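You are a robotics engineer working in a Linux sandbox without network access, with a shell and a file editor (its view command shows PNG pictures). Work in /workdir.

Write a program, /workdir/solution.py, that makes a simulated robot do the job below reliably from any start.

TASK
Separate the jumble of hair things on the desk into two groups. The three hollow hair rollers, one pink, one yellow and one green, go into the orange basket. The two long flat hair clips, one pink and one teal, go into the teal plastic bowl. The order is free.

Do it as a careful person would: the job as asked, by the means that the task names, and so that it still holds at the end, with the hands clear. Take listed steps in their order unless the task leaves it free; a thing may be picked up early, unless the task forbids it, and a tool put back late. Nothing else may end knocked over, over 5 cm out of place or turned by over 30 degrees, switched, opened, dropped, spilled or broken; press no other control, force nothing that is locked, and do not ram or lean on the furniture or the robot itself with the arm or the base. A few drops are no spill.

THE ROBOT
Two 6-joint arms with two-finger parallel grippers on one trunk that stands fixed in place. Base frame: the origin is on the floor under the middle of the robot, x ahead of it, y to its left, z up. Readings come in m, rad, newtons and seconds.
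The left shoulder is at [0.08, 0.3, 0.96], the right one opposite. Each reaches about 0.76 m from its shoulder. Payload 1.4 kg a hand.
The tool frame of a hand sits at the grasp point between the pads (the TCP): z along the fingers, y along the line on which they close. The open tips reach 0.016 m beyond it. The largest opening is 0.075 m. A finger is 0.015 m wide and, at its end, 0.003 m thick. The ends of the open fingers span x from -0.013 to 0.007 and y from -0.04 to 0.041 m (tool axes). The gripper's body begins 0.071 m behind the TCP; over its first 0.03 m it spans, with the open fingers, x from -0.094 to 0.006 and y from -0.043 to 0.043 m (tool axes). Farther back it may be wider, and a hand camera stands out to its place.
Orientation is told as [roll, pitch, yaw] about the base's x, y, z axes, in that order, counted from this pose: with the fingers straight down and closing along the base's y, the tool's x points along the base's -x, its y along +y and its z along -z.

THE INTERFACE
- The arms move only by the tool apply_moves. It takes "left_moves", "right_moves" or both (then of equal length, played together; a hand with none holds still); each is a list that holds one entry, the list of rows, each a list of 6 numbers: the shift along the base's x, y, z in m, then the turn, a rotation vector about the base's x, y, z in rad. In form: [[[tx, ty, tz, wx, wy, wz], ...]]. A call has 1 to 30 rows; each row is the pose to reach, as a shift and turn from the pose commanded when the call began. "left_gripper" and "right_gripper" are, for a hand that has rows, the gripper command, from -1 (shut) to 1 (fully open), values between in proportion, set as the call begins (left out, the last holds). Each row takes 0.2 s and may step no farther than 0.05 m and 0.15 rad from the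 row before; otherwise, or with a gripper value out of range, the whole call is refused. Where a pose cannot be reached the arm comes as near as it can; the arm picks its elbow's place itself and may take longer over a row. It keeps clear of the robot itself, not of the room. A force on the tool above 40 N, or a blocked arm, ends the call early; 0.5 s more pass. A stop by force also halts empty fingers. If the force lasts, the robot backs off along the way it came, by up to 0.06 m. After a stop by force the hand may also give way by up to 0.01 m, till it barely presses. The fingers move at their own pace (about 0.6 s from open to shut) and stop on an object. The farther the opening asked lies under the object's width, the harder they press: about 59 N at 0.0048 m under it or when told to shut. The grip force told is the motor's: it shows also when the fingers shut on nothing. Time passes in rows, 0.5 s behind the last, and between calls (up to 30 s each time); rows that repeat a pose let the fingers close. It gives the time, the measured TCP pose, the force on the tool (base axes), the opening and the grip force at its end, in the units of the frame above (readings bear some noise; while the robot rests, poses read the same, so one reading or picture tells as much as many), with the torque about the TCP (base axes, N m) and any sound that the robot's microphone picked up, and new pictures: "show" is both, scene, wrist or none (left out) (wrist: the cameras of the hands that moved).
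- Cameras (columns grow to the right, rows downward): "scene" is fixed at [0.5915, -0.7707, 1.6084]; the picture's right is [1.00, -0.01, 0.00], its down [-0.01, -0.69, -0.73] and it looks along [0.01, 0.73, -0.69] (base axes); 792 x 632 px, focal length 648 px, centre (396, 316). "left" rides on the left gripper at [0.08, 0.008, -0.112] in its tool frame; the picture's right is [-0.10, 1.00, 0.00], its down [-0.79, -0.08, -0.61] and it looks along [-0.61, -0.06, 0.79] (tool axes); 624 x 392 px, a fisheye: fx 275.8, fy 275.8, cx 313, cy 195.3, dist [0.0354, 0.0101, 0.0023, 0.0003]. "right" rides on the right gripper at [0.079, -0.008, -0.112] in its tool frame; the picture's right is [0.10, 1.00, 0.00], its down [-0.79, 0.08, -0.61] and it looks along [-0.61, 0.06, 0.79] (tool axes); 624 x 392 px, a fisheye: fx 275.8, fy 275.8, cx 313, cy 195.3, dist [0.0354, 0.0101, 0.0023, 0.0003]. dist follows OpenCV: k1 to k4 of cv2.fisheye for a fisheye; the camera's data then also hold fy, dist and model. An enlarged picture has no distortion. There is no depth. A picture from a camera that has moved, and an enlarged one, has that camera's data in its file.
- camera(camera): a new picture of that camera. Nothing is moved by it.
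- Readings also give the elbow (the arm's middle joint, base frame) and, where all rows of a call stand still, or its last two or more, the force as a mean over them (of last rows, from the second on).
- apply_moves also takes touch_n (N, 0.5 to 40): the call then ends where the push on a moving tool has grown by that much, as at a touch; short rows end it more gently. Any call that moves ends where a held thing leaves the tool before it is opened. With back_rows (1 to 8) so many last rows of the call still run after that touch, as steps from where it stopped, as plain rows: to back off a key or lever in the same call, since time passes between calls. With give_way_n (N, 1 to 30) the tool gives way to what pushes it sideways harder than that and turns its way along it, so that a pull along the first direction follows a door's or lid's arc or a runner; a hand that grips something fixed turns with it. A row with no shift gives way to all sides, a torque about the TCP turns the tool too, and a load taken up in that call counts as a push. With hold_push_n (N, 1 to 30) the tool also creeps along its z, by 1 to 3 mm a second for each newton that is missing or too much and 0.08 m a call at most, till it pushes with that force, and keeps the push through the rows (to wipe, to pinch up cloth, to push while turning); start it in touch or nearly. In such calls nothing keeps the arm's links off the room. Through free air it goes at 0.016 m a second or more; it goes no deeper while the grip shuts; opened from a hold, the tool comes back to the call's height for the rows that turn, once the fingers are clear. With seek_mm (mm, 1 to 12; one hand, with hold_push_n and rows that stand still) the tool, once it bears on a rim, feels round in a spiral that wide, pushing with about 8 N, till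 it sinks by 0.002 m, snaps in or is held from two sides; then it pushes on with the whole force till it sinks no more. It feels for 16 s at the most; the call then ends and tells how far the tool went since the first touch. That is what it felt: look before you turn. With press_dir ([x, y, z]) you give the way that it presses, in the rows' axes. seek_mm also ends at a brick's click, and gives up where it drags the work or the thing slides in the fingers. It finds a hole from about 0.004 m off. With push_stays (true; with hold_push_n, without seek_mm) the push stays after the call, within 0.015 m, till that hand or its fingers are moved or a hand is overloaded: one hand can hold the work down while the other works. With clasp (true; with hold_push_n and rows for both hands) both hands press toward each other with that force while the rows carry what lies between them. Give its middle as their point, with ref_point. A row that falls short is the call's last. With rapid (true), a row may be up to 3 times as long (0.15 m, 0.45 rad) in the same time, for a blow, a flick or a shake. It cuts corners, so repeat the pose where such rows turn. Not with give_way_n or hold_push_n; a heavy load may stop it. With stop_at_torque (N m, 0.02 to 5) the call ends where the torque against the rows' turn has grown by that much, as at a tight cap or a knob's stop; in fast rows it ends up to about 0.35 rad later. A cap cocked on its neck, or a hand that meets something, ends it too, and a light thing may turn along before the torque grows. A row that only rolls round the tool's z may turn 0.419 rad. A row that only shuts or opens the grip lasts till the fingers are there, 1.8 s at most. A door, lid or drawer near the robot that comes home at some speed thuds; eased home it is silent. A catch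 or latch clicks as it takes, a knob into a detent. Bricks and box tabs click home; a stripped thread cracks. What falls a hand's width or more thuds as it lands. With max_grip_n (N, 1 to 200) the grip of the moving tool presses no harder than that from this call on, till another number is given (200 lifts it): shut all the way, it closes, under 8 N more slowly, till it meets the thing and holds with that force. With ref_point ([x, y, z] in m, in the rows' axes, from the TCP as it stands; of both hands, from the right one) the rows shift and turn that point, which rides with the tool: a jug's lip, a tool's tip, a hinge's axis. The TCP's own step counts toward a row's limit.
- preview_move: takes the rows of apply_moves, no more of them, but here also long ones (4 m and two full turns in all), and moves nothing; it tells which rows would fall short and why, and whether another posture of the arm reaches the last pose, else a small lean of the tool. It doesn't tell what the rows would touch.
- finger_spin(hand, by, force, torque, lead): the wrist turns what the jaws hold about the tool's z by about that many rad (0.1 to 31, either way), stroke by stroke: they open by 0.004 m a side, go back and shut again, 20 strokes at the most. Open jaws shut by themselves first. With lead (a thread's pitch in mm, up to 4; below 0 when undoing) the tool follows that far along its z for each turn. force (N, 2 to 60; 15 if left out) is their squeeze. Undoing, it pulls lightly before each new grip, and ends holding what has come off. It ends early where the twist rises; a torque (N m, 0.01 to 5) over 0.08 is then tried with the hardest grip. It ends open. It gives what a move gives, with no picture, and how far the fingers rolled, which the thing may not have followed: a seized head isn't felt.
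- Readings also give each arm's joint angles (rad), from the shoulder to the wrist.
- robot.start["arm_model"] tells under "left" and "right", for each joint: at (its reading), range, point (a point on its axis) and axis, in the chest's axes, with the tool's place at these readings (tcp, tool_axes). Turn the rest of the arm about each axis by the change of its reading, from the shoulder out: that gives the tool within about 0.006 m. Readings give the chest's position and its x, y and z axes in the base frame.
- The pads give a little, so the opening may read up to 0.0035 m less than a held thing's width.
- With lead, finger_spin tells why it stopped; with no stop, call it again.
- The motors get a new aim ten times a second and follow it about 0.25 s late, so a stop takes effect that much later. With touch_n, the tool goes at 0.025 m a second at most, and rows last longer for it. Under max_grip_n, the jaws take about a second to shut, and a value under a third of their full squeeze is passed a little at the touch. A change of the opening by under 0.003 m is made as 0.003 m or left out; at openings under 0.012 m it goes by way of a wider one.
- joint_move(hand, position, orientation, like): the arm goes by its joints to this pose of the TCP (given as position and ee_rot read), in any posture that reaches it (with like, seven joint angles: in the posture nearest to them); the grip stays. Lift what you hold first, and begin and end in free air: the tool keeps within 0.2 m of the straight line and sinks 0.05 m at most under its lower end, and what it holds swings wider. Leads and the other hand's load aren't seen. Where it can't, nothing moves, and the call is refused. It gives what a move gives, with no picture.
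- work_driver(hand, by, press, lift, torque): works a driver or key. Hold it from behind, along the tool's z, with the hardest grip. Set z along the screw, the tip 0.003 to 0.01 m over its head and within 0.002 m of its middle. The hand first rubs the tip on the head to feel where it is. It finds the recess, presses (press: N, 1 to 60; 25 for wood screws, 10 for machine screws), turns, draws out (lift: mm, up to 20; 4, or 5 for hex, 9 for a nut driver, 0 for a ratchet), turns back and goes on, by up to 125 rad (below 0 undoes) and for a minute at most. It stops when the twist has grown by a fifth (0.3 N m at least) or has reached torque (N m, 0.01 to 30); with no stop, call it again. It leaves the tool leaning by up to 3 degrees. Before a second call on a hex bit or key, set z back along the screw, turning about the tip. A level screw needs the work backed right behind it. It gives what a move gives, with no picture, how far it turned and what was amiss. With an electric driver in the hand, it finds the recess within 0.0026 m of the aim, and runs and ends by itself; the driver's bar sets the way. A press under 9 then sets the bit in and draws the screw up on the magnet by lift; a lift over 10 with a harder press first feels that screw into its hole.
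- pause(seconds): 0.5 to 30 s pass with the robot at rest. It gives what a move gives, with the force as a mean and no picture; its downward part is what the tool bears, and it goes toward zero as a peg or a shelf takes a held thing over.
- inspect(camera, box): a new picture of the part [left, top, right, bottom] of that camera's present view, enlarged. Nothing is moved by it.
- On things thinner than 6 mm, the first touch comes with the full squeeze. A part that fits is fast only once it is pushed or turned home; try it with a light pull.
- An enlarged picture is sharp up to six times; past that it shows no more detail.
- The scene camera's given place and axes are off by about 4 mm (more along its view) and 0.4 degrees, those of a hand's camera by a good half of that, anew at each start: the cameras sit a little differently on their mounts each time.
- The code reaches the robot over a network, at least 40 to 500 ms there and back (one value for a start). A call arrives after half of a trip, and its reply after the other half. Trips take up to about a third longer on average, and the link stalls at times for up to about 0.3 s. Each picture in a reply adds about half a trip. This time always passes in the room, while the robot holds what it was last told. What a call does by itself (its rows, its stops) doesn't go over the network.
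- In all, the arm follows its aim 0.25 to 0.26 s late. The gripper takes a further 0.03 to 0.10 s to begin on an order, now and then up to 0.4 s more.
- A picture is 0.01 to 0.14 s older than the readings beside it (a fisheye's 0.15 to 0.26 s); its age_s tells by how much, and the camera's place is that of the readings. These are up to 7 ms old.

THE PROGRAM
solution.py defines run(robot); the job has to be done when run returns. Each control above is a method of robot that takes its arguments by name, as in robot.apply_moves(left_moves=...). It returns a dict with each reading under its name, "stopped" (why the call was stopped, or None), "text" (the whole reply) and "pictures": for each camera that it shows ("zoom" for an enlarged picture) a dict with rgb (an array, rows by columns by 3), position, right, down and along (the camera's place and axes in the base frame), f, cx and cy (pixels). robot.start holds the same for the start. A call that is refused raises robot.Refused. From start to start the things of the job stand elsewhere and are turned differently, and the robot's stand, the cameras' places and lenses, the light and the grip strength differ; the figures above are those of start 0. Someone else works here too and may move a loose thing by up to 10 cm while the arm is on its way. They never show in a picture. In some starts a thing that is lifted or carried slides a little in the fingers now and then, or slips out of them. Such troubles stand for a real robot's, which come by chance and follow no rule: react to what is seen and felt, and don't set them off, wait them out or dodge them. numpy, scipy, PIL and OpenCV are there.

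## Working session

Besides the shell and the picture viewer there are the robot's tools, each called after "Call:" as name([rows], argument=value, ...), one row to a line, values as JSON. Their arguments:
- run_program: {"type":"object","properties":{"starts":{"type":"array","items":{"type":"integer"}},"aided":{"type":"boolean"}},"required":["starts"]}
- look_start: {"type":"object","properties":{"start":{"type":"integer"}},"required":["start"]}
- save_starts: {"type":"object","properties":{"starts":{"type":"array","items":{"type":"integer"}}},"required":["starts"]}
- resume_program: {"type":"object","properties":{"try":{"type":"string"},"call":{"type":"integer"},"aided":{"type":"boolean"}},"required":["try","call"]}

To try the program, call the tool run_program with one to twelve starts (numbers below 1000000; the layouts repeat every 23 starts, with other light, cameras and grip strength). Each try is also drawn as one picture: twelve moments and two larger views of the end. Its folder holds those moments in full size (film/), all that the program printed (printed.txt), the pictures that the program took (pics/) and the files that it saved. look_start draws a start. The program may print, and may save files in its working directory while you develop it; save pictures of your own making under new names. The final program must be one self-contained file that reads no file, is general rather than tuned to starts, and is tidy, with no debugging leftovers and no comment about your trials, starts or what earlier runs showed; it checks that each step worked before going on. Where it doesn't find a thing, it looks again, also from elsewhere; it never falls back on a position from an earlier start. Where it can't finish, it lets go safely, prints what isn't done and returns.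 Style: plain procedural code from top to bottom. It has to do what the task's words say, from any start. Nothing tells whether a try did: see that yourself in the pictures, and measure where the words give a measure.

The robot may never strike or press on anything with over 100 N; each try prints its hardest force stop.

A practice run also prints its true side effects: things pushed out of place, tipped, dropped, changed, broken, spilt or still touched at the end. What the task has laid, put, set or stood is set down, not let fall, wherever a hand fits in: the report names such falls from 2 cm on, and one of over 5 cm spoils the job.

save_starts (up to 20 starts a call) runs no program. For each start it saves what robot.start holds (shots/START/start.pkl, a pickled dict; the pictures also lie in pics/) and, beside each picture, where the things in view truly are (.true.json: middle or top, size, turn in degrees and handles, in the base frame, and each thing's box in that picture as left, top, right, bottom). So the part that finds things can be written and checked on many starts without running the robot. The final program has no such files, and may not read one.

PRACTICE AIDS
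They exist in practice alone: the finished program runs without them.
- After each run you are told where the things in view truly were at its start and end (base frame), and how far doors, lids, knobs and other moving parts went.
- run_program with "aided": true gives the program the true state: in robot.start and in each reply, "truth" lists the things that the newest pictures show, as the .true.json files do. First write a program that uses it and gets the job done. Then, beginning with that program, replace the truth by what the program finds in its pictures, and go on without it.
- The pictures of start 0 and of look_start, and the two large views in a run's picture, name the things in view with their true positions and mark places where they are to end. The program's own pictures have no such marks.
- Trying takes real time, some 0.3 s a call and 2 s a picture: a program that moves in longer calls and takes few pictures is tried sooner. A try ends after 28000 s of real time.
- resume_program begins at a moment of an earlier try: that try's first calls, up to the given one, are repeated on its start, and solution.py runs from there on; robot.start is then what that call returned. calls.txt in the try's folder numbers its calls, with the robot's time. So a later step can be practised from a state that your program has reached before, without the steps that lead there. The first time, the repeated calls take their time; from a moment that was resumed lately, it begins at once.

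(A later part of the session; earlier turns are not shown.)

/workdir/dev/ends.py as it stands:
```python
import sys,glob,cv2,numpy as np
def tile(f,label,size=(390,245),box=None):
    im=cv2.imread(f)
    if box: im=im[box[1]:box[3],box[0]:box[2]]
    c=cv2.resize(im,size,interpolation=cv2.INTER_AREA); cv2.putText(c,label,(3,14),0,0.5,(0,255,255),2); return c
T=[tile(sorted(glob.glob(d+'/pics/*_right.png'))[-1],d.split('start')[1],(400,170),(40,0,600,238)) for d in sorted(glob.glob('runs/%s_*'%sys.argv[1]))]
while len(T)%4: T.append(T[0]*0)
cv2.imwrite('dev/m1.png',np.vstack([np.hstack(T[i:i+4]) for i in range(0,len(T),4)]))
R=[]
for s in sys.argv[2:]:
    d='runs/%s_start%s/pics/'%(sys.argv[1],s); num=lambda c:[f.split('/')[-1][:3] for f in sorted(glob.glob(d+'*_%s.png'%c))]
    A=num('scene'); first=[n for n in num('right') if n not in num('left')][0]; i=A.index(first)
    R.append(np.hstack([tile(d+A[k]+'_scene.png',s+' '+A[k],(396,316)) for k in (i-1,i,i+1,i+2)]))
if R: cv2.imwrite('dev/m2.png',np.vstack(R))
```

View /workdir/dev/m1.png

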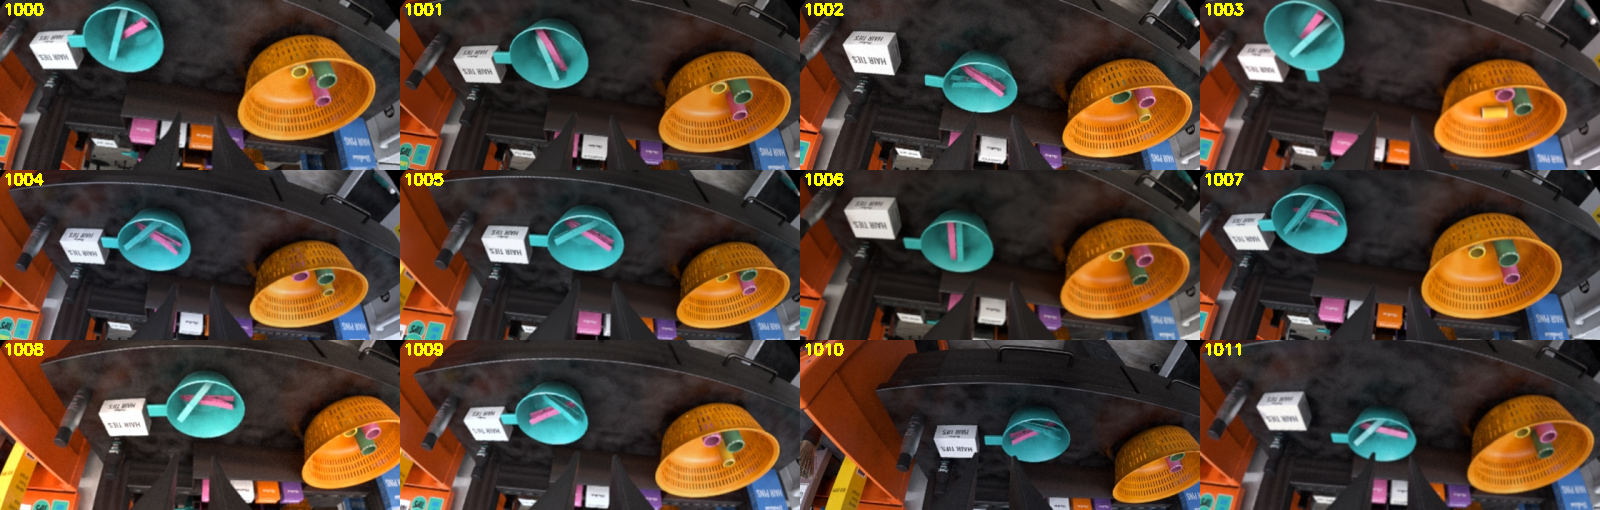

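View /workdir/dev/m2.png

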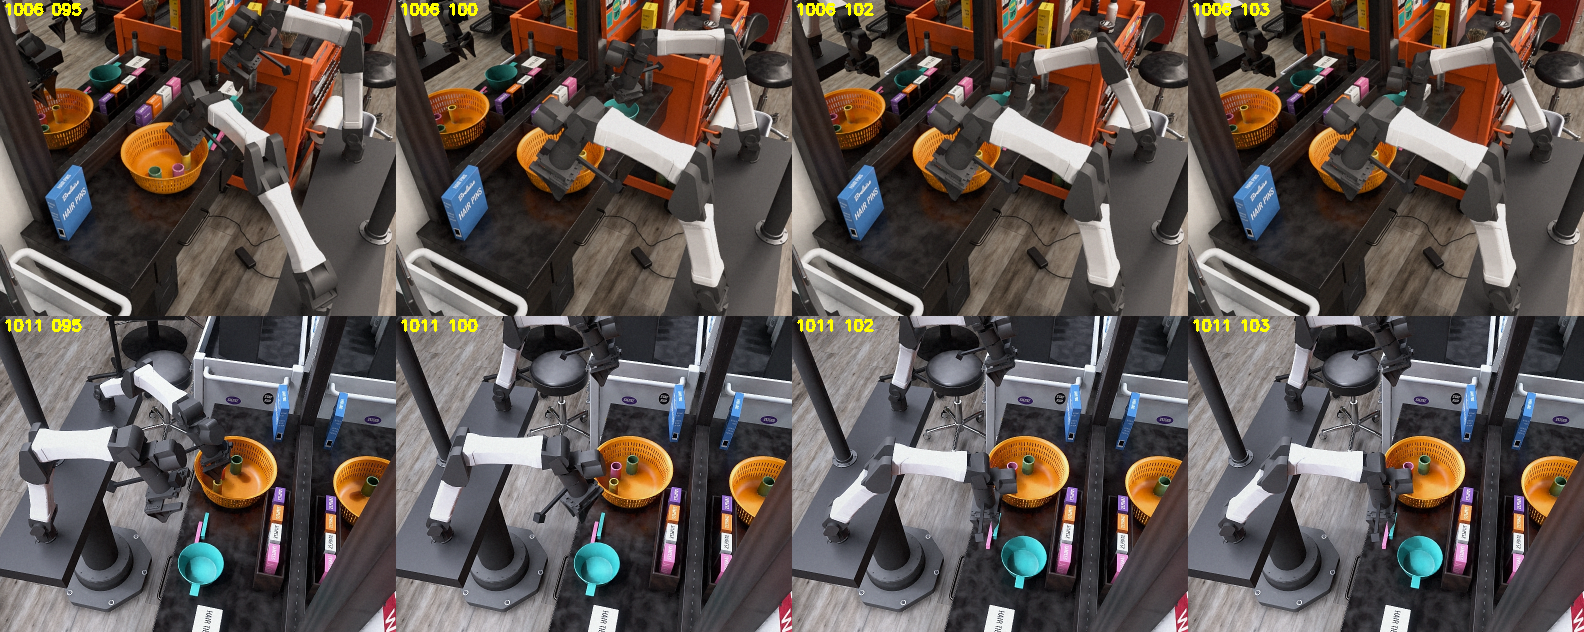

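Call:
run_program(starts=[1012,1013,1014,1015,1016,1017,1018,1019,1020,1021,1022])

```text
start 1012: the program ran to its end; ended at 409 s after 130 calls; force stops 0; side effects: none; picture: runs/027_start1012/film.png
truly, at the start (base frame, m): hair roller middle [0.608, 0.226, 0.874], turned -90.0 degrees; roller basket middle [0.678, -0.011, 0.897], turned -87.0 degrees; hair roller middle [0.664, 0.302, 0.874], turned 70.0 degrees; hair roller middle [0.683, 0.228, 0.874], turned 99.0 degrees; sectioning clip middle [0.613, -0.235, 0.847], turned -84.0 degrees; tint bowl middle [0.665, -0.377, 0.872], turned -178.0 degrees; sectioning clip middle [0.625, -0.197, 0.847], turned -85.0 degrees; sectioning clip jaw middle [0.613, -0.242, 0.854], turned to -0.0 degrees (shut 0.0, open 24.0); sectioning clip jaw middle [0.625, -0.203, 0.854], turned to -0.0 degrees (shut 0.0, open 24.0); second station desk right drawer middle [0.676, -0.349, 0.735], slid to 0.0 (shut 0.0, open 0.25); second station desk left drawer middle [0.652, 0.075, 0.735], slid to 0.0 (shut 0.0, open 0.25); hair ties box middle [0.711, -0.51, 0.863], turned -87.0 degrees; balayage board middle [0.57, 0.645, 1.057], turned -25.0 degrees; hair oil bottle middle [0.655, -0.593, 0.908], turned -87.0 degrees; hair pins box middle [0.785, 0.296, 0.928], turned -79.0 degrees; white cart top right drawer middle [0.535, 0.683, 0.786], slid to 0.0 (shut 0.0, open 0.304)
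truly, at the end (base frame, m): hair roller middle [0.64, -0.018, 0.878], turned -108.0 degrees; roller basket middle [0.678, -0.011, 0.897], turned -87.0 degrees; hair roller middle [0.674, 0.043, 0.878], turned 30.0 degrees; hair roller middle [0.677, -0.064, 0.861], turned 139.0 degrees; sectioning clip middle [0.686, -0.376, 0.864], turned 58.0 degrees; tint bowl middle [0.665, -0.377, 0.872], turned -178.0 degrees; sectioning clip middle [0.697, -0.381, 0.87], turned 59.0 degrees; sectioning clip jaw middle [0.688, -0.371, 0.871], turned to -0.0 degrees (shut 0.0, open 24.0); sectioning clip jaw middle [0.699, -0.377, 0.879], turned to -0.0 degrees (shut 0.0, open 24.0); hair pins box middle [0.785, 0.296, 0.928], turned -79.0 degrees; balayage board middle [0.57, 0.645, 1.057], turned -25.0 degrees; hair ties box middle [0.711, -0.51, 0.863], turned -87.0 degrees; hair oil bottle middle [0.655, -0.593, 0.908], turned -87.0 degrees; second station desk right drawer middle [0.676, -0.349, 0.735], slid to 0.0 (shut 0.0, open 0.25); samples box middle [0.841, -0.244, 0.914], turned -87.0 degrees; samples box middle [0.845, -0.31, 0.914], turned -87.0 degrees
truly, parts that move: sectioning clip jaw turns from 0 (shut) to 24 (open) degrees: -0 at the start, -0 to -0 on the way, -0 at the end; sectioning clip jaw turns from 0 (shut) to 24 (open) degrees: -0 at the start, -0 to -0 on the way, -0 at the end; second station desk right drawer slides from 0 (shut) to 250 (open) mm: 0 at the start, 0 to 0 on the way, 0 at the end; second station desk left drawer slides from 0 (shut) to 250 (open) mm: 0 at the start, 0 to 0 on the way, 0 at the end; white cart top right drawer slides from 0 (shut) to 304 (open) mm: 0 at the start, 0 to 0 on the way, 0 at the end; sectioning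 clip jaw turns from 0 (shut) to 24 (open) degrees: -0 at the start, -0 to -0 on the way, -0 at the end; sectioning clip jaw turns from 0 (shut) to 24 (open) degrees: -0 at the start, -0 to -0 on the way, -0 at the end; sectioning clip jaw turns from 0 (shut) to 24 (open) degrees: -0 at the start, -0 to -0 on the way, -0 at the end

start 1013: the program ran to its end; ended at 341 s after 135 calls; force stops 0; side effects: none; picture: runs/027_start1013/film.png
truly, at the start (base frame, m): hair roller middle [0.51, 0.267, 0.874], turned 165.0 degrees; roller basket middle [0.609, -0.011, 0.897], turned -95.0 degrees; hair roller middle [0.574, 0.267, 0.874], turned 131.0 degrees; hair roller middle [0.644, 0.248, 0.874], turned 93.0 degrees; sectioning clip middle [0.513, -0.224, 0.847], turned -93.0 degrees; tint bowl middle [0.597, -0.348, 0.872], turned -96.0 degrees; sectioning clip middle [0.53, -0.187, 0.847], turned -93.0 degrees; sectioning clip jaw middle [0.513, -0.23, 0.854], turned to -0.0 degrees (shut 0.0, open 24.0); sectioning clip jaw middle [0.53, -0.194, 0.854], turned to -0.0 degrees (shut 0.0, open 24.0); second station desk right drawer middle [0.559, -0.345, 0.735], slid to 0.0 (shut 0.0, open 0.25); hair ties box middle [0.571, -0.509, 0.863], turned -95.0 degrees; hair oil bottle middle [0.504, -0.584, 0.908], turned -95.0 degrees; samples box middle [0.732, -0.331, 0.914], turned -95.0 degrees; samples box middle [0.738, -0.265, 0.914], turned -95.0 degrees; sample box middle [0.74, -0.233, 0.893], turned -95.0 degrees; samples box middle [0.743, -0.199, 0.914], turned -95.0 degrees
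truly, at the end (base frame, m): hair roller middle [0.557, 0.007, 0.878], turned 149.0 degrees; roller basket middle [0.609, -0.011, 0.897], turned -95.0 degrees; hair roller middle [0.608, 0.048, 0.878], turned 79.0 degrees; hair roller middle [0.565, -0.06, 0.878], turned 94.0 degrees; sectioning clip middle [0.601, -0.329, 0.863], turned 80.0 degrees; tint bowl middle [0.598, -0.347, 0.872], turned -96.0 degrees; sectioning clip middle [0.59, -0.346, 0.87], turned -48.0 degrees; sectioning clip jaw middle [0.592, -0.349, 0.878], turned to -0.0 degrees (shut 0.0, open 24.0); sectioning clip jaw middle [0.6, -0.323, 0.87], turned to -0.0 degrees (shut 0.0, open 24.0); samples box middle [0.738, -0.265, 0.914], turned -95.0 degrees; samples box middle [0.732, -0.331, 0.914], turned -95.0 degrees; hair ties box middle [0.571, -0.509, 0.863], turned -95.0 degrees; samples box middle [0.743, -0.199, 0.914], turned -95.0 degrees; hair pins box middle [0.759, 0.277, 0.928], turned -87.0 degrees; sample box middle [0.74, -0.233, 0.893], turned -95.0 degrees; hair oil bottle middle [0.504, -0.584, 0.908], turned -95.0 degrees
truly, parts that move: sectioning clip jaw turns from 0 (shut) to 24 (open) degrees: -0 at the start, -0 to -0 on the way, -0 at the end; sectioning clip jaw turns from 0 (shut) to 24 (open) degrees: -0 at the start, -0 to -0 on the way, -0 at the end; second station desk right drawer slides from 0 (shut) to 250 (open) mm: 0 at the start, 0 to 0 on the way, 0 at the end; second station desk left drawer slides from 0 (shut) to 250 (open) mm: 0 at the start, 0 to 0 on the way, 0 at the end; sectioning clip jaw turns from 0 (shut) to 24 (open) degrees: -0 at the start, -0 to -0 on the way, -0 at the end; sectioning clip jaw turns from 0 (shut) to 24 (open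) degrees: -0 at the start, -0 to -0 on the way, -0 at the end; sectioning clip jaw turns from 0 (shut) to 24 (open) degrees: -0 at the start, -0 to -0 on the way, -0 at the end; sectioning clip jaw turns from 0 (shut) to 24 (open) degrees: -0 at the start, -0 to -0 on the way, -0 at the end

start 1014: the program ran to its end; ended at 408 s after 140 calls; force stops 0; side effects: none; picture: runs/027_start1014/film.png
truly, at the start (base frame, m): hair roller middle [0.635, 0.155, 0.874], turned 160.0 degrees; roller basket middle [0.589, -0.016, 0.897], turned -92.0 degrees; hair roller middle [0.506, 0.237, 0.874], turned -168.0 degrees; hair roller middle [0.506, 0.377, 0.874], turned -156.0 degrees; sectioning clip middle [0.504, -0.233, 0.847], turned -90.0 degrees; tint bowl middle [0.531, -0.37, 0.872], turned -92.0 degrees; sectioning clip middle [0.519, -0.196, 0.847], turned -90.0 degrees; sectioning clip jaw middle [0.504, -0.24, 0.854], turned to -0.0 degrees (shut 0.0, open 24.0); sectioning clip jaw middle [0.519, -0.202, 0.854], turned to -0.0 degrees (shut 0.0, open 24.0); second station desk right drawer middle [0.556, -0.352, 0.735], slid to 0.0 (shut 0.0, open 0.25); hair ties box middle [0.576, -0.516, 0.863], turned -92.0 degrees; hair oil bottle middle [0.513, -0.593, 0.908], turned -92.0 degrees; second station desk left drawer middle [0.571, 0.072, 0.735], slid to 0.0 (shut 0.0, open 0.25); hair pins box middle [0.725, 0.28, 0.928], turned -84.0 degrees; samples box middle [0.728, -0.329, 0.914], turned -92.0 degrees; samples box middle [0.73, -0.263, 0.914], turned -92.0 degrees
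truly, at the end (base frame, m): hair roller middle [0.538, -0.051, 0.878], turned -128.0 degrees; roller basket middle [0.589, -0.016, 0.897], turned -92.0 degrees; hair roller middle [0.544, 0.015, 0.878], turned 164.0 degrees; hair roller middle [0.603, 0.052, 0.878], turned 143.0 degrees; sectioning clip middle [0.536, -0.35, 0.862], turned 100.0 degrees; tint bowl middle [0.531, -0.369, 0.872], turned -92.0 degrees; sectioning clip middle [0.526, -0.365, 0.868], turned -41.0 degrees; sectioning clip jaw middle [0.535, -0.345, 0.87], turned to -0.0 degrees (shut 0.0, open 24.0); sectioning clip jaw middle [0.531, -0.367, 0.876], turned to -0.0 degrees (shut 0.0, open 24.0); hair pins box middle [0.725, 0.28, 0.928], turned -84.0 degrees; samples box middle [0.73, -0.263, 0.914], turned -92.0 degrees; samples box middle [0.728, -0.329, 0.914], turned -92.0 degrees; samples box middle [0.733, -0.197, 0.914], turned -92.0 degrees; sample box middle [0.731, -0.231, 0.893], turned -92.0 degrees; hair ties box middle [0.576, -0.516, 0.863], turned -92.0 degrees; samples box middle [0.735, -0.131, 0.914], turned -92.0 degrees
truly, parts that move: sectioning clip jaw turns from 0 (shut) to 24 (open) degrees: -0 at the start, -0 to -0 on the way, -0 at the end; sectioning clip jaw turns from 0 (shut) to 24 (open) degrees: -0 at the start, -0 to -0 on the way, -0 at the end; second station desk right drawer slides from 0 (shut) to 250 (open) mm: 0 at the start, 0 to 0 on the way, 0 at the end; second station desk left drawer slides from 0 (shut) to 250 (open) mm: 0 at the start, 0 to 0 on the way, 0 at the end; sectioning clip jaw turns from 0 (shut) to 24 (open) degrees: -0 at the start, -0 to -0 on the way, -0 at the end; sectioning clip jaw turns from 0 (shut) to 24 (open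) degrees: -0 at the start, -0 to -0 on the way, -0 at the end; sectioning clip jaw turns from 0 (shut) to 24 (open) degrees: -0 at the start, -0 to -0 on the way, -0 at the end; sectioning clip jaw turns from 0 (shut) to 24 (open) degrees: -0 at the start, -0 to -0 on the way, -0 at the end

start 1015: the program ran to its end; ended at 415 s after 133 calls; force stops 0; side effects: none; picture: runs/027_start1015/film.png
truly, at the start (base frame, m): hair roller middle [0.61, 0.164, 0.874], turned 175.0 degrees; roller basket middle [0.604, -0.009, 0.897], turned -88.0 degrees; hair roller middle [0.584, 0.26, 0.874], turned -168.0 degrees; hair roller middle [0.513, 0.373, 0.874], turned -114.0 degrees; sectioning clip middle [0.534, -0.231, 0.847], turned -86.0 degrees; tint bowl middle [0.571, -0.366, 0.872], turned -88.0 degrees; sectioning clip middle [0.547, -0.193, 0.847], turned -86.0 degrees; sectioning clip jaw middle [0.535, -0.238, 0.854], turned to -0.0 degrees (shut 0.0, open 24.0); sectioning clip jaw middle [0.547, -0.199, 0.854], turned to -0.0 degrees (shut 0.0, open 24.0); second station desk right drawer middle [0.595, -0.346, 0.735], slid to 0.0 (shut 0.0, open 0.25); hair ties box middle [0.626, -0.508, 0.863], turned -88.0 degrees; second station desk left drawer middle [0.581, 0.078, 0.735], slid to 0.0 (shut 0.0, open 0.25); hair pins box middle [0.719, 0.295, 0.928], turned -80.0 degrees; hair oil bottle middle [0.568, -0.59, 0.908], turned -88.0 degrees; samples box middle [0.764, -0.311, 0.914], turned -88.0 degrees; samples box middle [0.762, -0.246, 0.914], turned -88.0 degrees
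truly, at the end (base frame, m): hair roller middle [0.599, 0.051, 0.878], turned 179.0 degrees; roller basket middle [0.604, -0.009, 0.897], turned -88.0 degrees; hair roller middle [0.547, 0.01, 0.878], turned 173.0 degrees; hair roller middle [0.558, -0.06, 0.878], turned -123.0 degrees; sectioning clip middle [0.575, -0.351, 0.862], turned -75.0 degrees; tint bowl middle [0.571, -0.366, 0.872], turned -88.0 degrees; sectioning clip middle [0.558, -0.34, 0.869], turned 59.0 degrees; sectioning clip jaw middle [0.556, -0.332, 0.875], turned to -0.0 degrees (shut 0.0, open 24.0); sectioning clip jaw middle [0.576, -0.356, 0.87], turned to -0.0 degrees (shut 0.0, open 24.0); hair pins box middle [0.719, 0.295, 0.928], turned -80.0 degrees; samples box middle [0.762, -0.246, 0.914], turned -88.0 degrees; samples box middle [0.764, -0.311, 0.914], turned -88.0 degrees; samples box middle [0.76, -0.18, 0.914], turned -88.0 degrees; balayage board middle [0.512, 0.65, 1.057], turned -26.0 degrees; sample box middle [0.761, -0.214, 0.893], turned -88.0 degrees; hair ties box middle [0.626, -0.508, 0.863], turned -88.0 degrees
truly, parts that move: sectioning clip jaw turns from 0 (shut) to 24 (open) degrees: -0 at the start, -0 to -0 on the way, -0 at the end; sectioning clip jaw turns from 0 (shut) to 24 (open) degrees: -0 at the start, -0 to -0 on the way, -0 at the end; second station desk right drawer slides from 0 (shut) to 250 (open) mm: 0 at the start, 0 to 0 on the way, 0 at the end; second station desk left drawer slides from 0 (shut) to 250 (open) mm: 0 at the start, 0 to 0 on the way, 0 at the end; white cart top right drawer slides from 0 (shut) to 304 (open) mm: 0 at the start, 0 to 0 on the way, 0 at the end; sectioning clip jaw turns from 0 (shut) to 24 (open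) degrees: 0.4 at the start, 0.4 to 0.4 on the way, 0.4 at the end; sectioning clip jaw turns from 0 (shut) to 24 (open) degrees: -0 at the start, -0 to -0 on the way, -0 at the end; sectioning clip jaw turns from 0 (shut) to 24 (open) degrees: 0.4 at the start, 0.4 to 0.4 on the way, 0.4 at the end

start 1016: the program ran to its end; ended at 353 s after 140 calls; force stops 0; side effects: none; picture: runs/027_start1016/film.png
truly, at the start (base frame, m): hair roller middle [0.481, 0.305, 0.874], turned -86.0 degrees; roller basket middle [0.622, 0.04, 0.897], turned -87.0 degrees; hair roller middle [0.57, 0.394, 0.874], turned 165.0 degrees; hair roller middle [0.652, 0.365, 0.874], turned -129.0 degrees; sectioning clip middle [0.557, -0.184, 0.847], turned -85.0 degrees; tint bowl middle [0.596, -0.318, 0.872], turned -87.0 degrees; sectioning clip middle [0.569, -0.145, 0.847], turned -85.0 degrees; sectioning clip jaw middle [0.557, -0.191, 0.854], turned to -0.0 degrees (shut 0.0, open 24.0); sectioning clip jaw middle [0.569, -0.152, 0.854], turned to -0.0 degrees (shut 0.0, open 24.0); second station desk right drawer middle [0.619, -0.298, 0.735], slid to 0.0 (shut 0.0, open 0.25); hair ties box middle [0.653, -0.459, 0.863], turned -87.0 degrees; hair oil bottle middle [0.598, -0.542, 0.908], turned -87.0 degrees; balayage board middle [0.516, 0.697, 1.057], turned -25.0 degrees; white cart top right drawer middle [0.482, 0.735, 0.786], slid to 0.0 (shut 0.0, open 0.304); samples box middle [0.788, -0.26, 0.914], turned -87.0 degrees; samples box middle [0.785, -0.194, 0.914], turned -87.0 degrees
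truly, at the end (base frame, m): hair roller middle [0.579, 0.001, 0.878], turned -76.0 degrees; roller basket middle [0.622, 0.04, 0.897], turned -87.0 degrees; hair roller middle [0.569, 0.067, 0.878], turned 130.0 degrees; hair roller middle [0.628, 0.102, 0.878], turned 162.0 degrees; sectioning clip middle [0.597, -0.301, 0.863], turned 71.0 degrees; tint bowl middle [0.596, -0.318, 0.872], turned -88.0 degrees; sectioning clip middle [0.582, -0.311, 0.87], turned -72.0 degrees; sectioning clip jaw middle [0.582, -0.315, 0.878], turned to -0.0 degrees (shut 0.0, open 24.0); sectioning clip jaw middle [0.599, -0.296, 0.87], turned to -0.0 degrees (shut 0.0, open 24.0); hair pins box middle [0.731, 0.346, 0.928], turned -79.0 degrees; hair ties box middle [0.653, -0.459, 0.863], turned -87.0 degrees; hair oil bottle middle [0.598, -0.542, 0.908], turned -87.0 degrees; samples box middle [0.788, -0.26, 0.914], turned -87.0 degrees; second station desk right drawer middle [0.619, -0.298, 0.735], slid to 0.0 (shut 0.0, open 0.25); samples box middle [0.785, -0.194, 0.914], turned -87.0 degrees; samples box middle [0.781, -0.128, 0.914], turned -87.0 degrees
truly, parts that move: sectioning clip jaw turns from 0 (shut) to 24 (open) degrees: -0 at the start, -0 to -0 on the way, -0 at the end; sectioning clip jaw turns from 0 (shut) to 24 (open) degrees: -0 at the start, -0 to -0 on the way, -0 at the end; second station desk right drawer slides from 0 (shut) to 250 (open) mm: 0 at the start, 0 to 0 on the way, 0 at the end; white cart top right drawer slides from 0 (shut) to 304 (open) mm: 0 at the start, 0 to 0 on the way, 0 at the end; second station desk left drawer slides from 0 (shut) to 250 (open) mm: 0 at the start, 0 to 0 on the way, 0 at the end; sectioning clip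 jaw turns from 0 (shut) to 24 (open) degrees: -0 at the start, -0 to -0 on the way, -0 at the end; sectioning clip jaw turns from 0 (shut) to 24 (open) degrees: -0 at the start, -0 to -0 on the way, -0 at the end; sectioning clip jaw turns from 0 (shut) to 24 (open) degrees: -0 at the start, -0 to -0 on the way, -0 at the end

start 1017: the program ran to its end; ended at 383 s after 127 calls; force stops 0; side effects: none; picture: runs/027_start1017/film.png
truly, at the start (base frame, m): hair roller middle [0.524, 0.174, 0.874], turned -111.0 degrees; roller basket middle [0.619, -0.03, 0.897], turned -86.0 degrees; hair roller middle [0.489, 0.244, 0.874], turned -32.0 degrees; hair roller middle [0.56, 0.262, 0.874], turned 37.0 degrees; sectioning clip middle [0.558, -0.255, 0.847], turned -83.0 degrees; tint bowl middle [0.6, -0.388, 0.872], turned -86.0 degrees; sectioning clip middle [0.569, -0.216, 0.847], turned -84.0 degrees; sectioning clip jaw middle [0.558, -0.262, 0.854], turned to -0.0 degrees (shut 0.0, open 24.0); sectioning clip jaw middle [0.57, -0.223, 0.854], turned to -0.0 degrees (shut 0.0, open 24.0); second station desk right drawer middle [0.623, -0.367, 0.735], slid to 0.0 (shut 0.0, open 0.25); hair pins box middle [0.722, 0.279, 0.928], turned -78.0 degrees; balayage board middle [0.5, 0.625, 1.057], turned -24.0 degrees; second station desk left drawer middle [0.592, 0.056, 0.735], slid to 0.0 (shut 0.0, open 0.25); hair ties box middle [0.66, -0.528, 0.863], turned -86.0 degrees; hair oil bottle middle [0.606, -0.612, 0.908], turned -86.0 degrees; white cart top right drawer middle [0.465, 0.662, 0.786], slid to 0.0 (shut 0.0, open 0.304)
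truly, at the end (base frame, m): hair roller middle [0.571, -0.065, 0.878], turned -113.0 degrees; roller basket middle [0.619, -0.03, 0.897], turned -86.0 degrees; hair roller middle [0.574, 0.002, 0.878], turned -57.0 degrees; hair roller middle [0.636, 0.034, 0.878], turned 0.0 degrees; sectioning clip middle [0.603, -0.371, 0.863], turned 82.0 degrees; tint bowl middle [0.599, -0.388, 0.872], turned -86.0 degrees; sectioning clip middle [0.588, -0.379, 0.867], turned -74.0 degrees; sectioning clip jaw middle [0.589, -0.383, 0.876], turned to -0.0 degrees (shut 0.0, open 24.0); sectioning clip jaw middle [0.605, -0.366, 0.871], turned to -0.0 degrees (shut 0.0, open 24.0); hair pins box middle [0.722, 0.279, 0.928], turned -78.0 degrees; balayage board middle [0.5, 0.625, 1.057], turned -24.0 degrees; samples box middle [0.786, -0.26, 0.914], turned -86.0 degrees; samples box middle [0.781, -0.194, 0.914], turned -86.0 degrees; samples box middle [0.791, -0.326, 0.914], turned -86.0 degrees; sample box middle [0.784, -0.228, 0.893], turned -86.0 degrees; samples box middle [0.776, -0.129, 0.914], turned -86.0 degrees
truly, parts that move: sectioning clip jaw turns from 0 (shut) to 24 (open) degrees: -0 at the start, -0 to -0 on the way, -0 at the end; sectioning clip jaw turns from 0 (shut) to 24 (open) degrees: -0 at the start, -0 to -0 on the way, -0 at the end; second station desk right drawer slides from 0 (shut) to 250 (open) mm: 0 at the start, 0 to 0 on the way, 0 at the end; second station desk left drawer slides from 0 (shut) to 250 (open) mm: 0 at the start, 0 to 0 on the way, 0 at the end; white cart top right drawer slides from 0 (shut) to 304 (open) mm: 0 at the start, 0 to 0 on the way, 0 at the end; sectioning clip jaw turns from 0 (shut) to 24 (open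) degrees: -0 at the start, -0 to -0 on the way, -0 at the end; sectioning clip jaw turns from 0 (shut) to 24 (open) degrees: -0 at the start, -0 to -0 on the way, -0 at the end; sectioning clip jaw turns from 0 (shut) to 24 (open) degrees: -0 at the start, -0 to -0 on the way, -0 at the end

start 1018: the program ran to its end; ended at 357 s after 136 calls; force stops 0; side effects: none; picture: runs/027_start1018/film.png
truly, at the start (base frame, m): hair roller middle [0.555, 0.122, 0.874], turned -64.0 degrees; roller basket middle [0.635, -0.072, 0.897], turned -95.0 degrees; hair roller middle [0.649, 0.127, 0.874], turned -78.0 degrees; hair roller middle [0.71, 0.276, 0.874], turned 92.0 degrees; sectioning clip middle [0.541, -0.286, 0.847], turned -92.0 degrees; tint bowl middle [0.562, -0.424, 0.872], turned -95.0 degrees; sectioning clip middle [0.558, -0.249, 0.847], turned -93.0 degrees; sectioning clip jaw middle [0.54, -0.292, 0.854], turned to -0.0 degrees (shut 0.0, open 24.0); sectioning clip jaw middle [0.557, -0.256, 0.854], turned to -0.0 degrees (shut 0.0, open 24.0); second station desk right drawer middle [0.588, -0.407, 0.735], slid to 0.0 (shut 0.0, open 0.25); hair ties box middle [0.6, -0.571, 0.863], turned -95.0 degrees; balayage board middle [0.618, 0.593, 1.057], turned -33.0 degrees; hair oil bottle middle [0.534, -0.646, 0.908], turned -95.0 degrees; samples box middle [0.765, -0.326, 0.914], turned -95.0 degrees; sample box middle [0.768, -0.294, 0.893], turned -95.0 degrees; samples box middle [0.76, -0.391, 0.914], turned -95.0 degrees
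truly, at the end (base frame, m): hair roller middle [0.607, -0.125, 0.878], turned -26.0 degrees; roller basket middle [0.635, -0.072, 0.897], turned -95.0 degrees; hair roller middle [0.585, -0.061, 0.878], turned -60.0 degrees; hair roller middle [0.625, -0.004, 0.878], turned 43.0 degrees; sectioning clip middle [0.566, -0.409, 0.863], turned -77.0 degrees; tint bowl middle [0.562, -0.423, 0.872], turned -95.0 degrees; sectioning clip middle [0.552, -0.397, 0.87], turned 63.0 degrees; sectioning clip jaw middle [0.559, -0.395, 0.876], turned to -0.0 degrees (shut 0.0, open 24.0); sectioning clip jaw middle [0.569, -0.414, 0.871], turned to -0.0 degrees (shut 0.0, open 24.0); balayage board middle [0.618, 0.593, 1.057], turned -33.0 degrees; samples box middle [0.765, -0.326, 0.914], turned -95.0 degrees; samples box middle [0.771, -0.26, 0.914], turned -95.0 degrees; samples box middle [0.76, -0.391, 0.914], turned -95.0 degrees; hair pins box middle [0.784, 0.217, 0.928], turned -87.0 degrees; sample box middle [0.768, -0.294, 0.893], turned -95.0 degrees; samples box middle [0.776, -0.194, 0.914], turned -95.0 degrees
truly, parts that move: sectioning clip jaw turns from 0 (shut) to 24 (open) degrees: -0 at the start, -0 to -0 on the way, -0 at the end; sectioning clip jaw turns from 0 (shut) to 24 (open) degrees: -0 at the start, -0 to -0 on the way, -0 at the end; second station desk right drawer slides from 0 (shut) to 250 (open) mm: 0 at the start, 0 to 0 on the way, 0 at the end; second station desk left drawer slides from 0 (shut) to 250 (open) mm: 0 at the start, 0 to 0 on the way, 0 at the end; sectioning clip jaw turns from 0 (shut) to 24 (open) degrees: -0 at the start, -0 to -0 on the way, -0 at the end; sectioning clip jaw turns from 0 (shut) to 24 (open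) degrees: -0 at the start, -0 to -0 on the way, -0 at the end; sectioning clip jaw turns from 0 (shut) to 24 (open) degrees: 0 at the start, 0 to 0 on the way, -0 at the end; sectioning clip jaw turns from 0 (shut) to 24 (open) degrees: 0 at the start, 0 to 0 on the way, 0 at the end

start 1019: the program ran to its end; ended at 383 s after 141 calls; force stops 0; side effects: none; picture: runs/027_start1019/film.png
truly, at the start (base frame, m): hair roller middle [0.642, 0.117, 0.874], turned -103.0 degrees; roller basket middle [0.594, -0.08, 0.897], turned -93.0 degrees; hair roller middle [0.507, 0.259, 0.874], turned 155.0 degrees; hair roller middle [0.62, 0.288, 0.874], turned 7.0 degrees; sectioning clip middle [0.505, -0.295, 0.847], turned -91.0 degrees; tint bowl middle [0.529, -0.433, 0.872], turned -93.0 degrees; sectioning clip middle [0.521, -0.258, 0.847], turned -91.0 degrees; sectioning clip jaw middle [0.504, -0.302, 0.854], turned to -0.0 degrees (shut 0.0, open 24.0); sectioning clip jaw middle [0.521, -0.265, 0.854], turned to -0.0 degrees (shut 0.0, open 24.0); second station desk right drawer middle [0.554, -0.415, 0.735], slid to 0.0 (shut 0.0, open 0.25); hair ties box middle [0.571, -0.579, 0.863], turned -93.0 degrees; balayage board middle [0.562, 0.585, 1.057], turned -31.0 degrees; sample box middle [0.732, -0.298, 0.893], turned -93.0 degrees; samples box middle [0.73, -0.33, 0.914], turned -93.0 degrees; samples box middle [0.734, -0.264, 0.914], turned -93.0 degrees; samples box middle [0.726, -0.396, 0.914], turned -93.0 degrees
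truly, at the end (base frame, m): hair roller middle [0.544, -0.113, 0.878], turned -75.0 degrees; roller basket middle [0.594, -0.08, 0.897], turned -93.0 degrees; hair roller middle [0.56, -0.048, 0.878], turned 123.0 degrees; hair roller middle [0.613, -0.017, 0.878], turned -69.0 degrees; sectioning clip middle [0.595, -0.449, 0.862], turned 48.0 degrees; tint bowl middle [0.589, -0.464, 0.872], turned -93.0 degrees; sectioning clip middle [0.576, -0.45, 0.868], turned -98.0 degrees; sectioning clip jaw middle [0.576, -0.454, 0.876], turned to -0.0 degrees (shut 0.0, open 24.0); sectioning clip jaw middle [0.598, -0.445, 0.87], turned to -0.0 degrees (shut 0.0, open 24.0); balayage board middle [0.562, 0.585, 1.057], turned -31.0 degrees; samples box middle [0.734, -0.264, 0.914], turned -93.0 degrees; samples box middle [0.73, -0.33, 0.914], turned -93.0 degrees; hair pins box middle [0.736, 0.212, 0.928], turned -85.0 degrees; samples box middle [0.738, -0.198, 0.914], turned -93.0 degrees; samples box middle [0.726, -0.396, 0.914], turned -93.0 degrees; sample box middle [0.732, -0.298, 0.893], turned -93.0 degrees
truly, parts that move: sectioning clip jaw turns from 0 (shut) to 24 (open) degrees: -0 at the start, -0 to -0 on the way, -0 at the end; sectioning clip jaw turns from 0 (shut) to 24 (open) degrees: -0 at the start, -0 to -0 on the way, -0 at the end; second station desk right drawer slides from 0 (shut) to 250 (open) mm: 0 at the start, 0 to 0 on the way, 0 at the end; second station desk left drawer slides from 0 (shut) to 250 (open) mm: 0 at the start, 0 to 0 on the way, 0 at the end; sectioning clip jaw turns from 0 (shut) to 24 (open) degrees: 0 at the start, 0 to 0 on the way, 0 at the end; sectioning clip jaw turns from 0 (shut) to 24 (open) degrees: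 0 at the start, 0 to 0 on the way, 0 at the end; sectioning clip jaw turns from 0 (shut) to 24 (open) degrees: -0 at the start, -0 to -0 on the way, -0 at the end; sectioning clip jaw turns from 0 (shut) to 24 (open) degrees: -0 at the start, -0 to -0 on the way, -0 at the end

start 1020: the program ran to its end; ended at 370 s after 132 calls; force stops 0; side effects: none; picture: runs/027_start1020/film.png
truly, at the start (base frame, m): hair roller middle [0.497, 0.221, 0.874], turned 32.0 degrees; roller basket middle [0.614, 0.012, 0.897], turned -83.0 degrees; hair roller middle [0.481, 0.366, 0.874], turned -67.0 degrees; hair roller middle [0.475, 0.28, 0.874], turned -139.0 degrees; sectioning clip middle [0.564, -0.216, 0.847], turned -81.0 degrees; tint bowl middle [0.612, -0.35, 0.872], turned -174.0 degrees; sectioning clip middle [0.573, -0.176, 0.847], turned -81.0 degrees; sectioning clip jaw middle [0.565, -0.222, 0.854], turned to -0.0 degrees (shut 0.0, open 24.0); sectioning clip jaw middle [0.574, -0.183, 0.854], turned to -0.0 degrees (shut 0.0, open 24.0); second station desk right drawer middle [0.634, -0.325, 0.735], slid to 0.0 (shut 0.0, open 0.25); hair pins box middle [0.701, 0.325, 0.928], turned -75.0 degrees; second station desk left drawer middle [0.583, 0.096, 0.735], slid to 0.0 (shut 0.0, open 0.25); hair ties box middle [0.68, -0.484, 0.863], turned -83.0 degrees; hair oil bottle middle [0.63, -0.57, 0.908], turned -83.0 degrees; balayage board middle [0.463, 0.66, 1.057], turned -21.0 degrees; samples box middle [0.8, -0.275, 0.914], turned -83.0 degrees
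truly, at the end (base frame, m): hair roller middle [0.619, 0.075, 0.878], turned 11.0 degrees; roller basket middle [0.614, 0.012, 0.897], turned -83.0 degrees; hair roller middle [0.564, 0.032, 0.878], turned -100.0 degrees; hair roller middle [0.571, -0.034, 0.878], turned -143.0 degrees; sectioning clip middle [0.628, -0.347, 0.863], turned 82.0 degrees; tint bowl middle [0.611, -0.35, 0.872], turned -175.0 degrees; sectioning clip middle [0.617, -0.361, 0.87], turned -52.0 degrees; sectioning clip jaw middle [0.618, -0.366, 0.878], turned to -0.0 degrees (shut 0.0, open 24.0); sectioning clip jaw middle [0.629, -0.341, 0.87], turned to -0.0 degrees (shut 0.0, open 24.0); hair pins box middle [0.701, 0.325, 0.928], turned -75.0 degrees; balayage board middle [0.463, 0.66, 1.057], turned -21.0 degrees; hair ties box middle [0.68, -0.484, 0.863], turned -83.0 degrees; samples box middle [0.792, -0.21, 0.914], turned -83.0 degrees; samples box middle [0.8, -0.275, 0.914], turned -83.0 degrees; second station desk right drawer middle [0.634, -0.325, 0.735], slid to 0.0 (shut 0.0, open 0.25); hair oil bottle middle [0.63, -0.57, 0.908], turned -83.0 degrees
truly, parts that move: sectioning clip jaw turns from 0 (shut) to 24 (open) degrees: -0 at the start, -0 to -0 on the way, -0 at the end; sectioning clip jaw turns from 0 (shut) to 24 (open) degrees: -0 at the start, -0 to -0 on the way, -0 at the end; second station desk right drawer slides from 0 (shut) to 250 (open) mm: 0 at the start, 0 to 0 on the way, 0 at the end; second station desk left drawer slides from 0 (shut) to 250 (open) mm: 0 at the start, 0 to 0 on the way, 0 at the end; white cart top right drawer slides from 0 (shut) to 304 (open) mm: 0 at the start, 0 to 0 on the way, 0 at the end; sectioning clip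 jaw turns from 0 (shut) to 24 (open) degrees: -0 at the start, -0 to -0 on the way, -0 at the end; sectioning clip jaw turns from 0 (shut) to 24 (open) degrees: -0 at the start, -0 to -0 on the way, -0 at the end; sectioning clip jaw turns from 0 (shut) to 24 (open) degrees: -0 at the start, -0 to -0 on the way, -0 at the end

start 1021: the program ran to its end; ended at 375 s after 142 calls; force stops 0; side effects: none; picture: runs/027_start1021/film.png
truly, at the start (base frame, m): hair roller middle [0.576, 0.161, 0.874], turned -139.0 degrees; roller basket middle [0.59, -0.085, 0.897], turned -94.0 degrees; hair roller middle [0.538, 0.292, 0.874], turned -151.0 degrees; hair roller middle [0.648, 0.106, 0.874], turned -19.0 degrees; sectioning clip middle [0.498, -0.299, 0.847], turned -92.0 degrees; tint bowl middle [0.507, -0.449, 0.872], turned -179.0 degrees; sectioning clip middle [0.514, -0.262, 0.847], turned -92.0 degrees; sectioning clip jaw middle [0.497, -0.306, 0.854], turned to -0.0 degrees (shut 0.0, open 24.0); sectioning clip jaw middle [0.514, -0.269, 0.854], turned to -0.0 degrees (shut 0.0, open 24.0); second station desk right drawer middle [0.546, -0.42, 0.735], slid to 0.0 (shut 0.0, open 0.25); hair ties box middle [0.56, -0.584, 0.863], turned -94.0 degrees; sample box middle [0.725, -0.305, 0.893], turned -94.0 degrees; samples box middle [0.723, -0.337, 0.914], turned -94.0 degrees; balayage board middle [0.565, 0.58, 1.057], turned -32.0 degrees; samples box middle [0.727, -0.271, 0.914], turned -94.0 degrees; samples box middle [0.718, -0.403, 0.914], turned -94.0 degrees
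truly, at the end (base frame, m): hair roller middle [0.556, -0.05, 0.878], turned -164.0 degrees; roller basket middle [0.591, -0.084, 0.897], turned -94.0 degrees; hair roller middle [0.54, -0.113, 0.878], turned -165.0 degrees; hair roller middle [0.606, -0.024, 0.878], turned -40.0 degrees; sectioning clip middle [0.521, -0.449, 0.863], turned -157.0 degrees; tint bowl middle [0.508, -0.449, 0.872], turned -179.0 degrees; sectioning clip middle [0.528, -0.434, 0.869], turned -8.0 degrees; sectioning clip jaw middle [0.534, -0.43, 0.875], turned to -0.0 degrees (shut 0.0, open 24.0); sectioning clip jaw middle [0.517, -0.453, 0.87], turned to -0.0 degrees (shut 0.0, open 24.0); samples box middle [0.723, -0.337, 0.914], turned -94.0 degrees; samples box middle [0.727, -0.271, 0.914], turned -94.0 degrees; balayage board middle [0.565, 0.58, 1.057], turned -32.0 degrees; hair pins box middle [0.736, 0.206, 0.928], turned -86.0 degrees; samples box middle [0.718, -0.403, 0.914], turned -94.0 degrees; sample box middle [0.725, -0.305, 0.893], turned -94.0 degrees; samples box middle [0.732, -0.205, 0.914], turned -94.0 degrees
truly, parts that move: sectioning clip jaw turns from 0 (shut) to 24 (open) degrees: -0 at the start, -0 to -0 on the way, -0 at the end; sectioning clip jaw turns from 0 (shut) to 24 (open) degrees: -0 at the start, -0 to -0 on the way, -0 at the end; second station desk right drawer slides from 0 (shut) to 250 (open) mm: 0 at the start, 0 to 0 on the way, 0 at the end; second station desk left drawer slides from 0 (shut) to 250 (open) mm: 0 at the start, 0 to 0 on the way, 0 at the end; sectioning clip jaw turns from 0 (shut) to 24 (open) degrees: -0 at the start, -0 to -0 on the way, -0 at the end; sectioning clip jaw turns from 0 (shut) to 24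 (open) degrees: -0 at the start, -0 to -0 on the way, -0 at the end; sectioning clip jaw turns from 0 (shut) to 24 (open) degrees: -0 at the start, -0 to -0 on the way, -0 at the end; sectioning clip jaw turns from 0 (shut) to 24 (open) degrees: -0 at the start, -0 to -0 on the way, -0 at the end

start 1022: the program ran to its end; ended at 359 s after 138 calls; force stops 0; side effects: none; picture: runs/027_start1022/film.png
truly, at the start (base frame, m): hair roller middle [0.503, 0.274, 0.874], turned 177.0 degrees; roller basket middle [0.607, -0.042, 0.897], turned -94.0 degrees; hair roller middle [0.561, 0.331, 0.874], turned 142.0 degrees; hair roller middle [0.648, 0.201, 0.874], turned 54.0 degrees; sectioning clip middle [0.516, -0.257, 0.847], turned -91.0 degrees; tint bowl middle [0.54, -0.394, 0.872], turned -94.0 degrees; sectioning clip middle [0.532, -0.22, 0.847], turned -92.0 degrees; sectioning clip jaw middle [0.516, -0.264, 0.854], turned to -0.0 degrees (shut 0.0, open 24.0); sectioning clip jaw middle [0.532, -0.227, 0.854], turned to -0.0 degrees (shut 0.0, open 24.0); second station desk right drawer middle [0.565, -0.377, 0.735], slid to 0.0 (shut 0.0, open 0.25); hair ties box middle [0.581, -0.541, 0.863], turned -94.0 degrees; hair oil bottle middle [0.516, -0.617, 0.908], turned -94.0 degrees; samples box middle [0.741, -0.293, 0.914], turned -94.0 degrees; samples box middle [0.737, -0.359, 0.914], turned -94.0 degrees; sample box middle [0.743, -0.261, 0.893], turned -94.0 degrees; balayage board middle [0.577, 0.623, 1.057], turned -32.0 degrees
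truly, at the end (base frame, m): hair roller middle [0.613, 0.02, 0.878], turned 123.0 degrees; roller basket middle [0.607, -0.042, 0.897], turned -94.0 degrees; hair roller middle [0.569, -0.021, 0.878], turned 106.0 degrees; hair roller middle [0.567, -0.098, 0.878], turned 67.0 degrees; sectioning clip middle [0.612, -0.386, 0.862], turned 61.0 degrees; tint bowl middle [0.609, -0.404, 0.872], turned -93.0 degrees; sectioning clip middle [0.596, -0.396, 0.87], turned -73.0 degrees; sectioning clip jaw middle [0.596, -0.401, 0.878], turned to -0.0 degrees (shut 0.0, open 24.0); sectioning clip jaw middle [0.614, -0.381, 0.87], turned to -0.0 degrees (shut 0.0, open 24.0); samples box middle [0.741, -0.293, 0.914], turned -94.0 degrees; samples box middle [0.746, -0.227, 0.914], turned -94.0 degrees; samples box middle [0.737, -0.359, 0.914], turned -94.0 degrees; balayage board middle [0.577, 0.623, 1.057], turned -32.0 degrees; hair pins box middle [0.75, 0.25, 0.928], turned -86.0 degrees; sample box middle [0.743, -0.261, 0.893], turned -94.0 degrees; samples box middle [0.75, -0.161, 0.914], turned -94.0 degrees
truly, parts that move: sectioning clip jaw turns from 0 (shut) to 24 (open) degrees: -0 at the start, -0 to -0 on the way, -0 at the end; sectioning clip jaw turns from 0 (shut) to 24 (open) degrees: -0 at the start, -0 to -0 on the way, -0 at the end; second station desk right drawer slides from 0 (shut) to 250 (open) mm: 0 at the start, 0 to 0 on the way, 0 at the end; second station desk left drawer slides from 0 (shut) to 250 (open) mm: 0 at the start, 0 to 0 on the way, 0 at the end; sectioning clip jaw turns from 0 (shut) to 24 (open) degrees: -0 at the start, -0 to -0 on the way, -0 at the end; sectioning clip jaw turns from 0 (shut) to 24 (open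) degrees: -0 at the start, -0 to -0 on the way, -0 at the end; sectioning clip jaw turns from 0 (shut) to 24 (open) degrees: -0 at the start, -0 to -0 on the way, -0 at the end; sectioning clip jaw turns from 0 (shut) to 24 (open) degrees: -0 at the start, -0 to -0 on the way, -0 at the end
```

```bash
cd /workdir && ls -d runs/027_* && for d in runs/027_*; do echo "== $d"; cat $d/printed.txt; done; python3 dev/ends.py 027 1019 1022; wc -l solution.py; python3 -m py_compile solution.py && echo compiled
```

```text
runs/027_start1012
runs/027_start1013
runs/027_start1014
runs/027_start1015
runs/027_start1016
runs/027_start1017
runs/027_start1018
runs/027_start1019
runs/027_start1020
runs/027_start1021
runs/027_start1022
== runs/027_start1012
== runs/027_start1013
== runs/027_start1014
== runs/027_start1015
== runs/027_start1016
== runs/027_start1017
== runs/027_start1018
== runs/027_start1019
== runs/027_start1020
== runs/027_start1021
== runs/027_start1022
1156 solution.py
compiled
```

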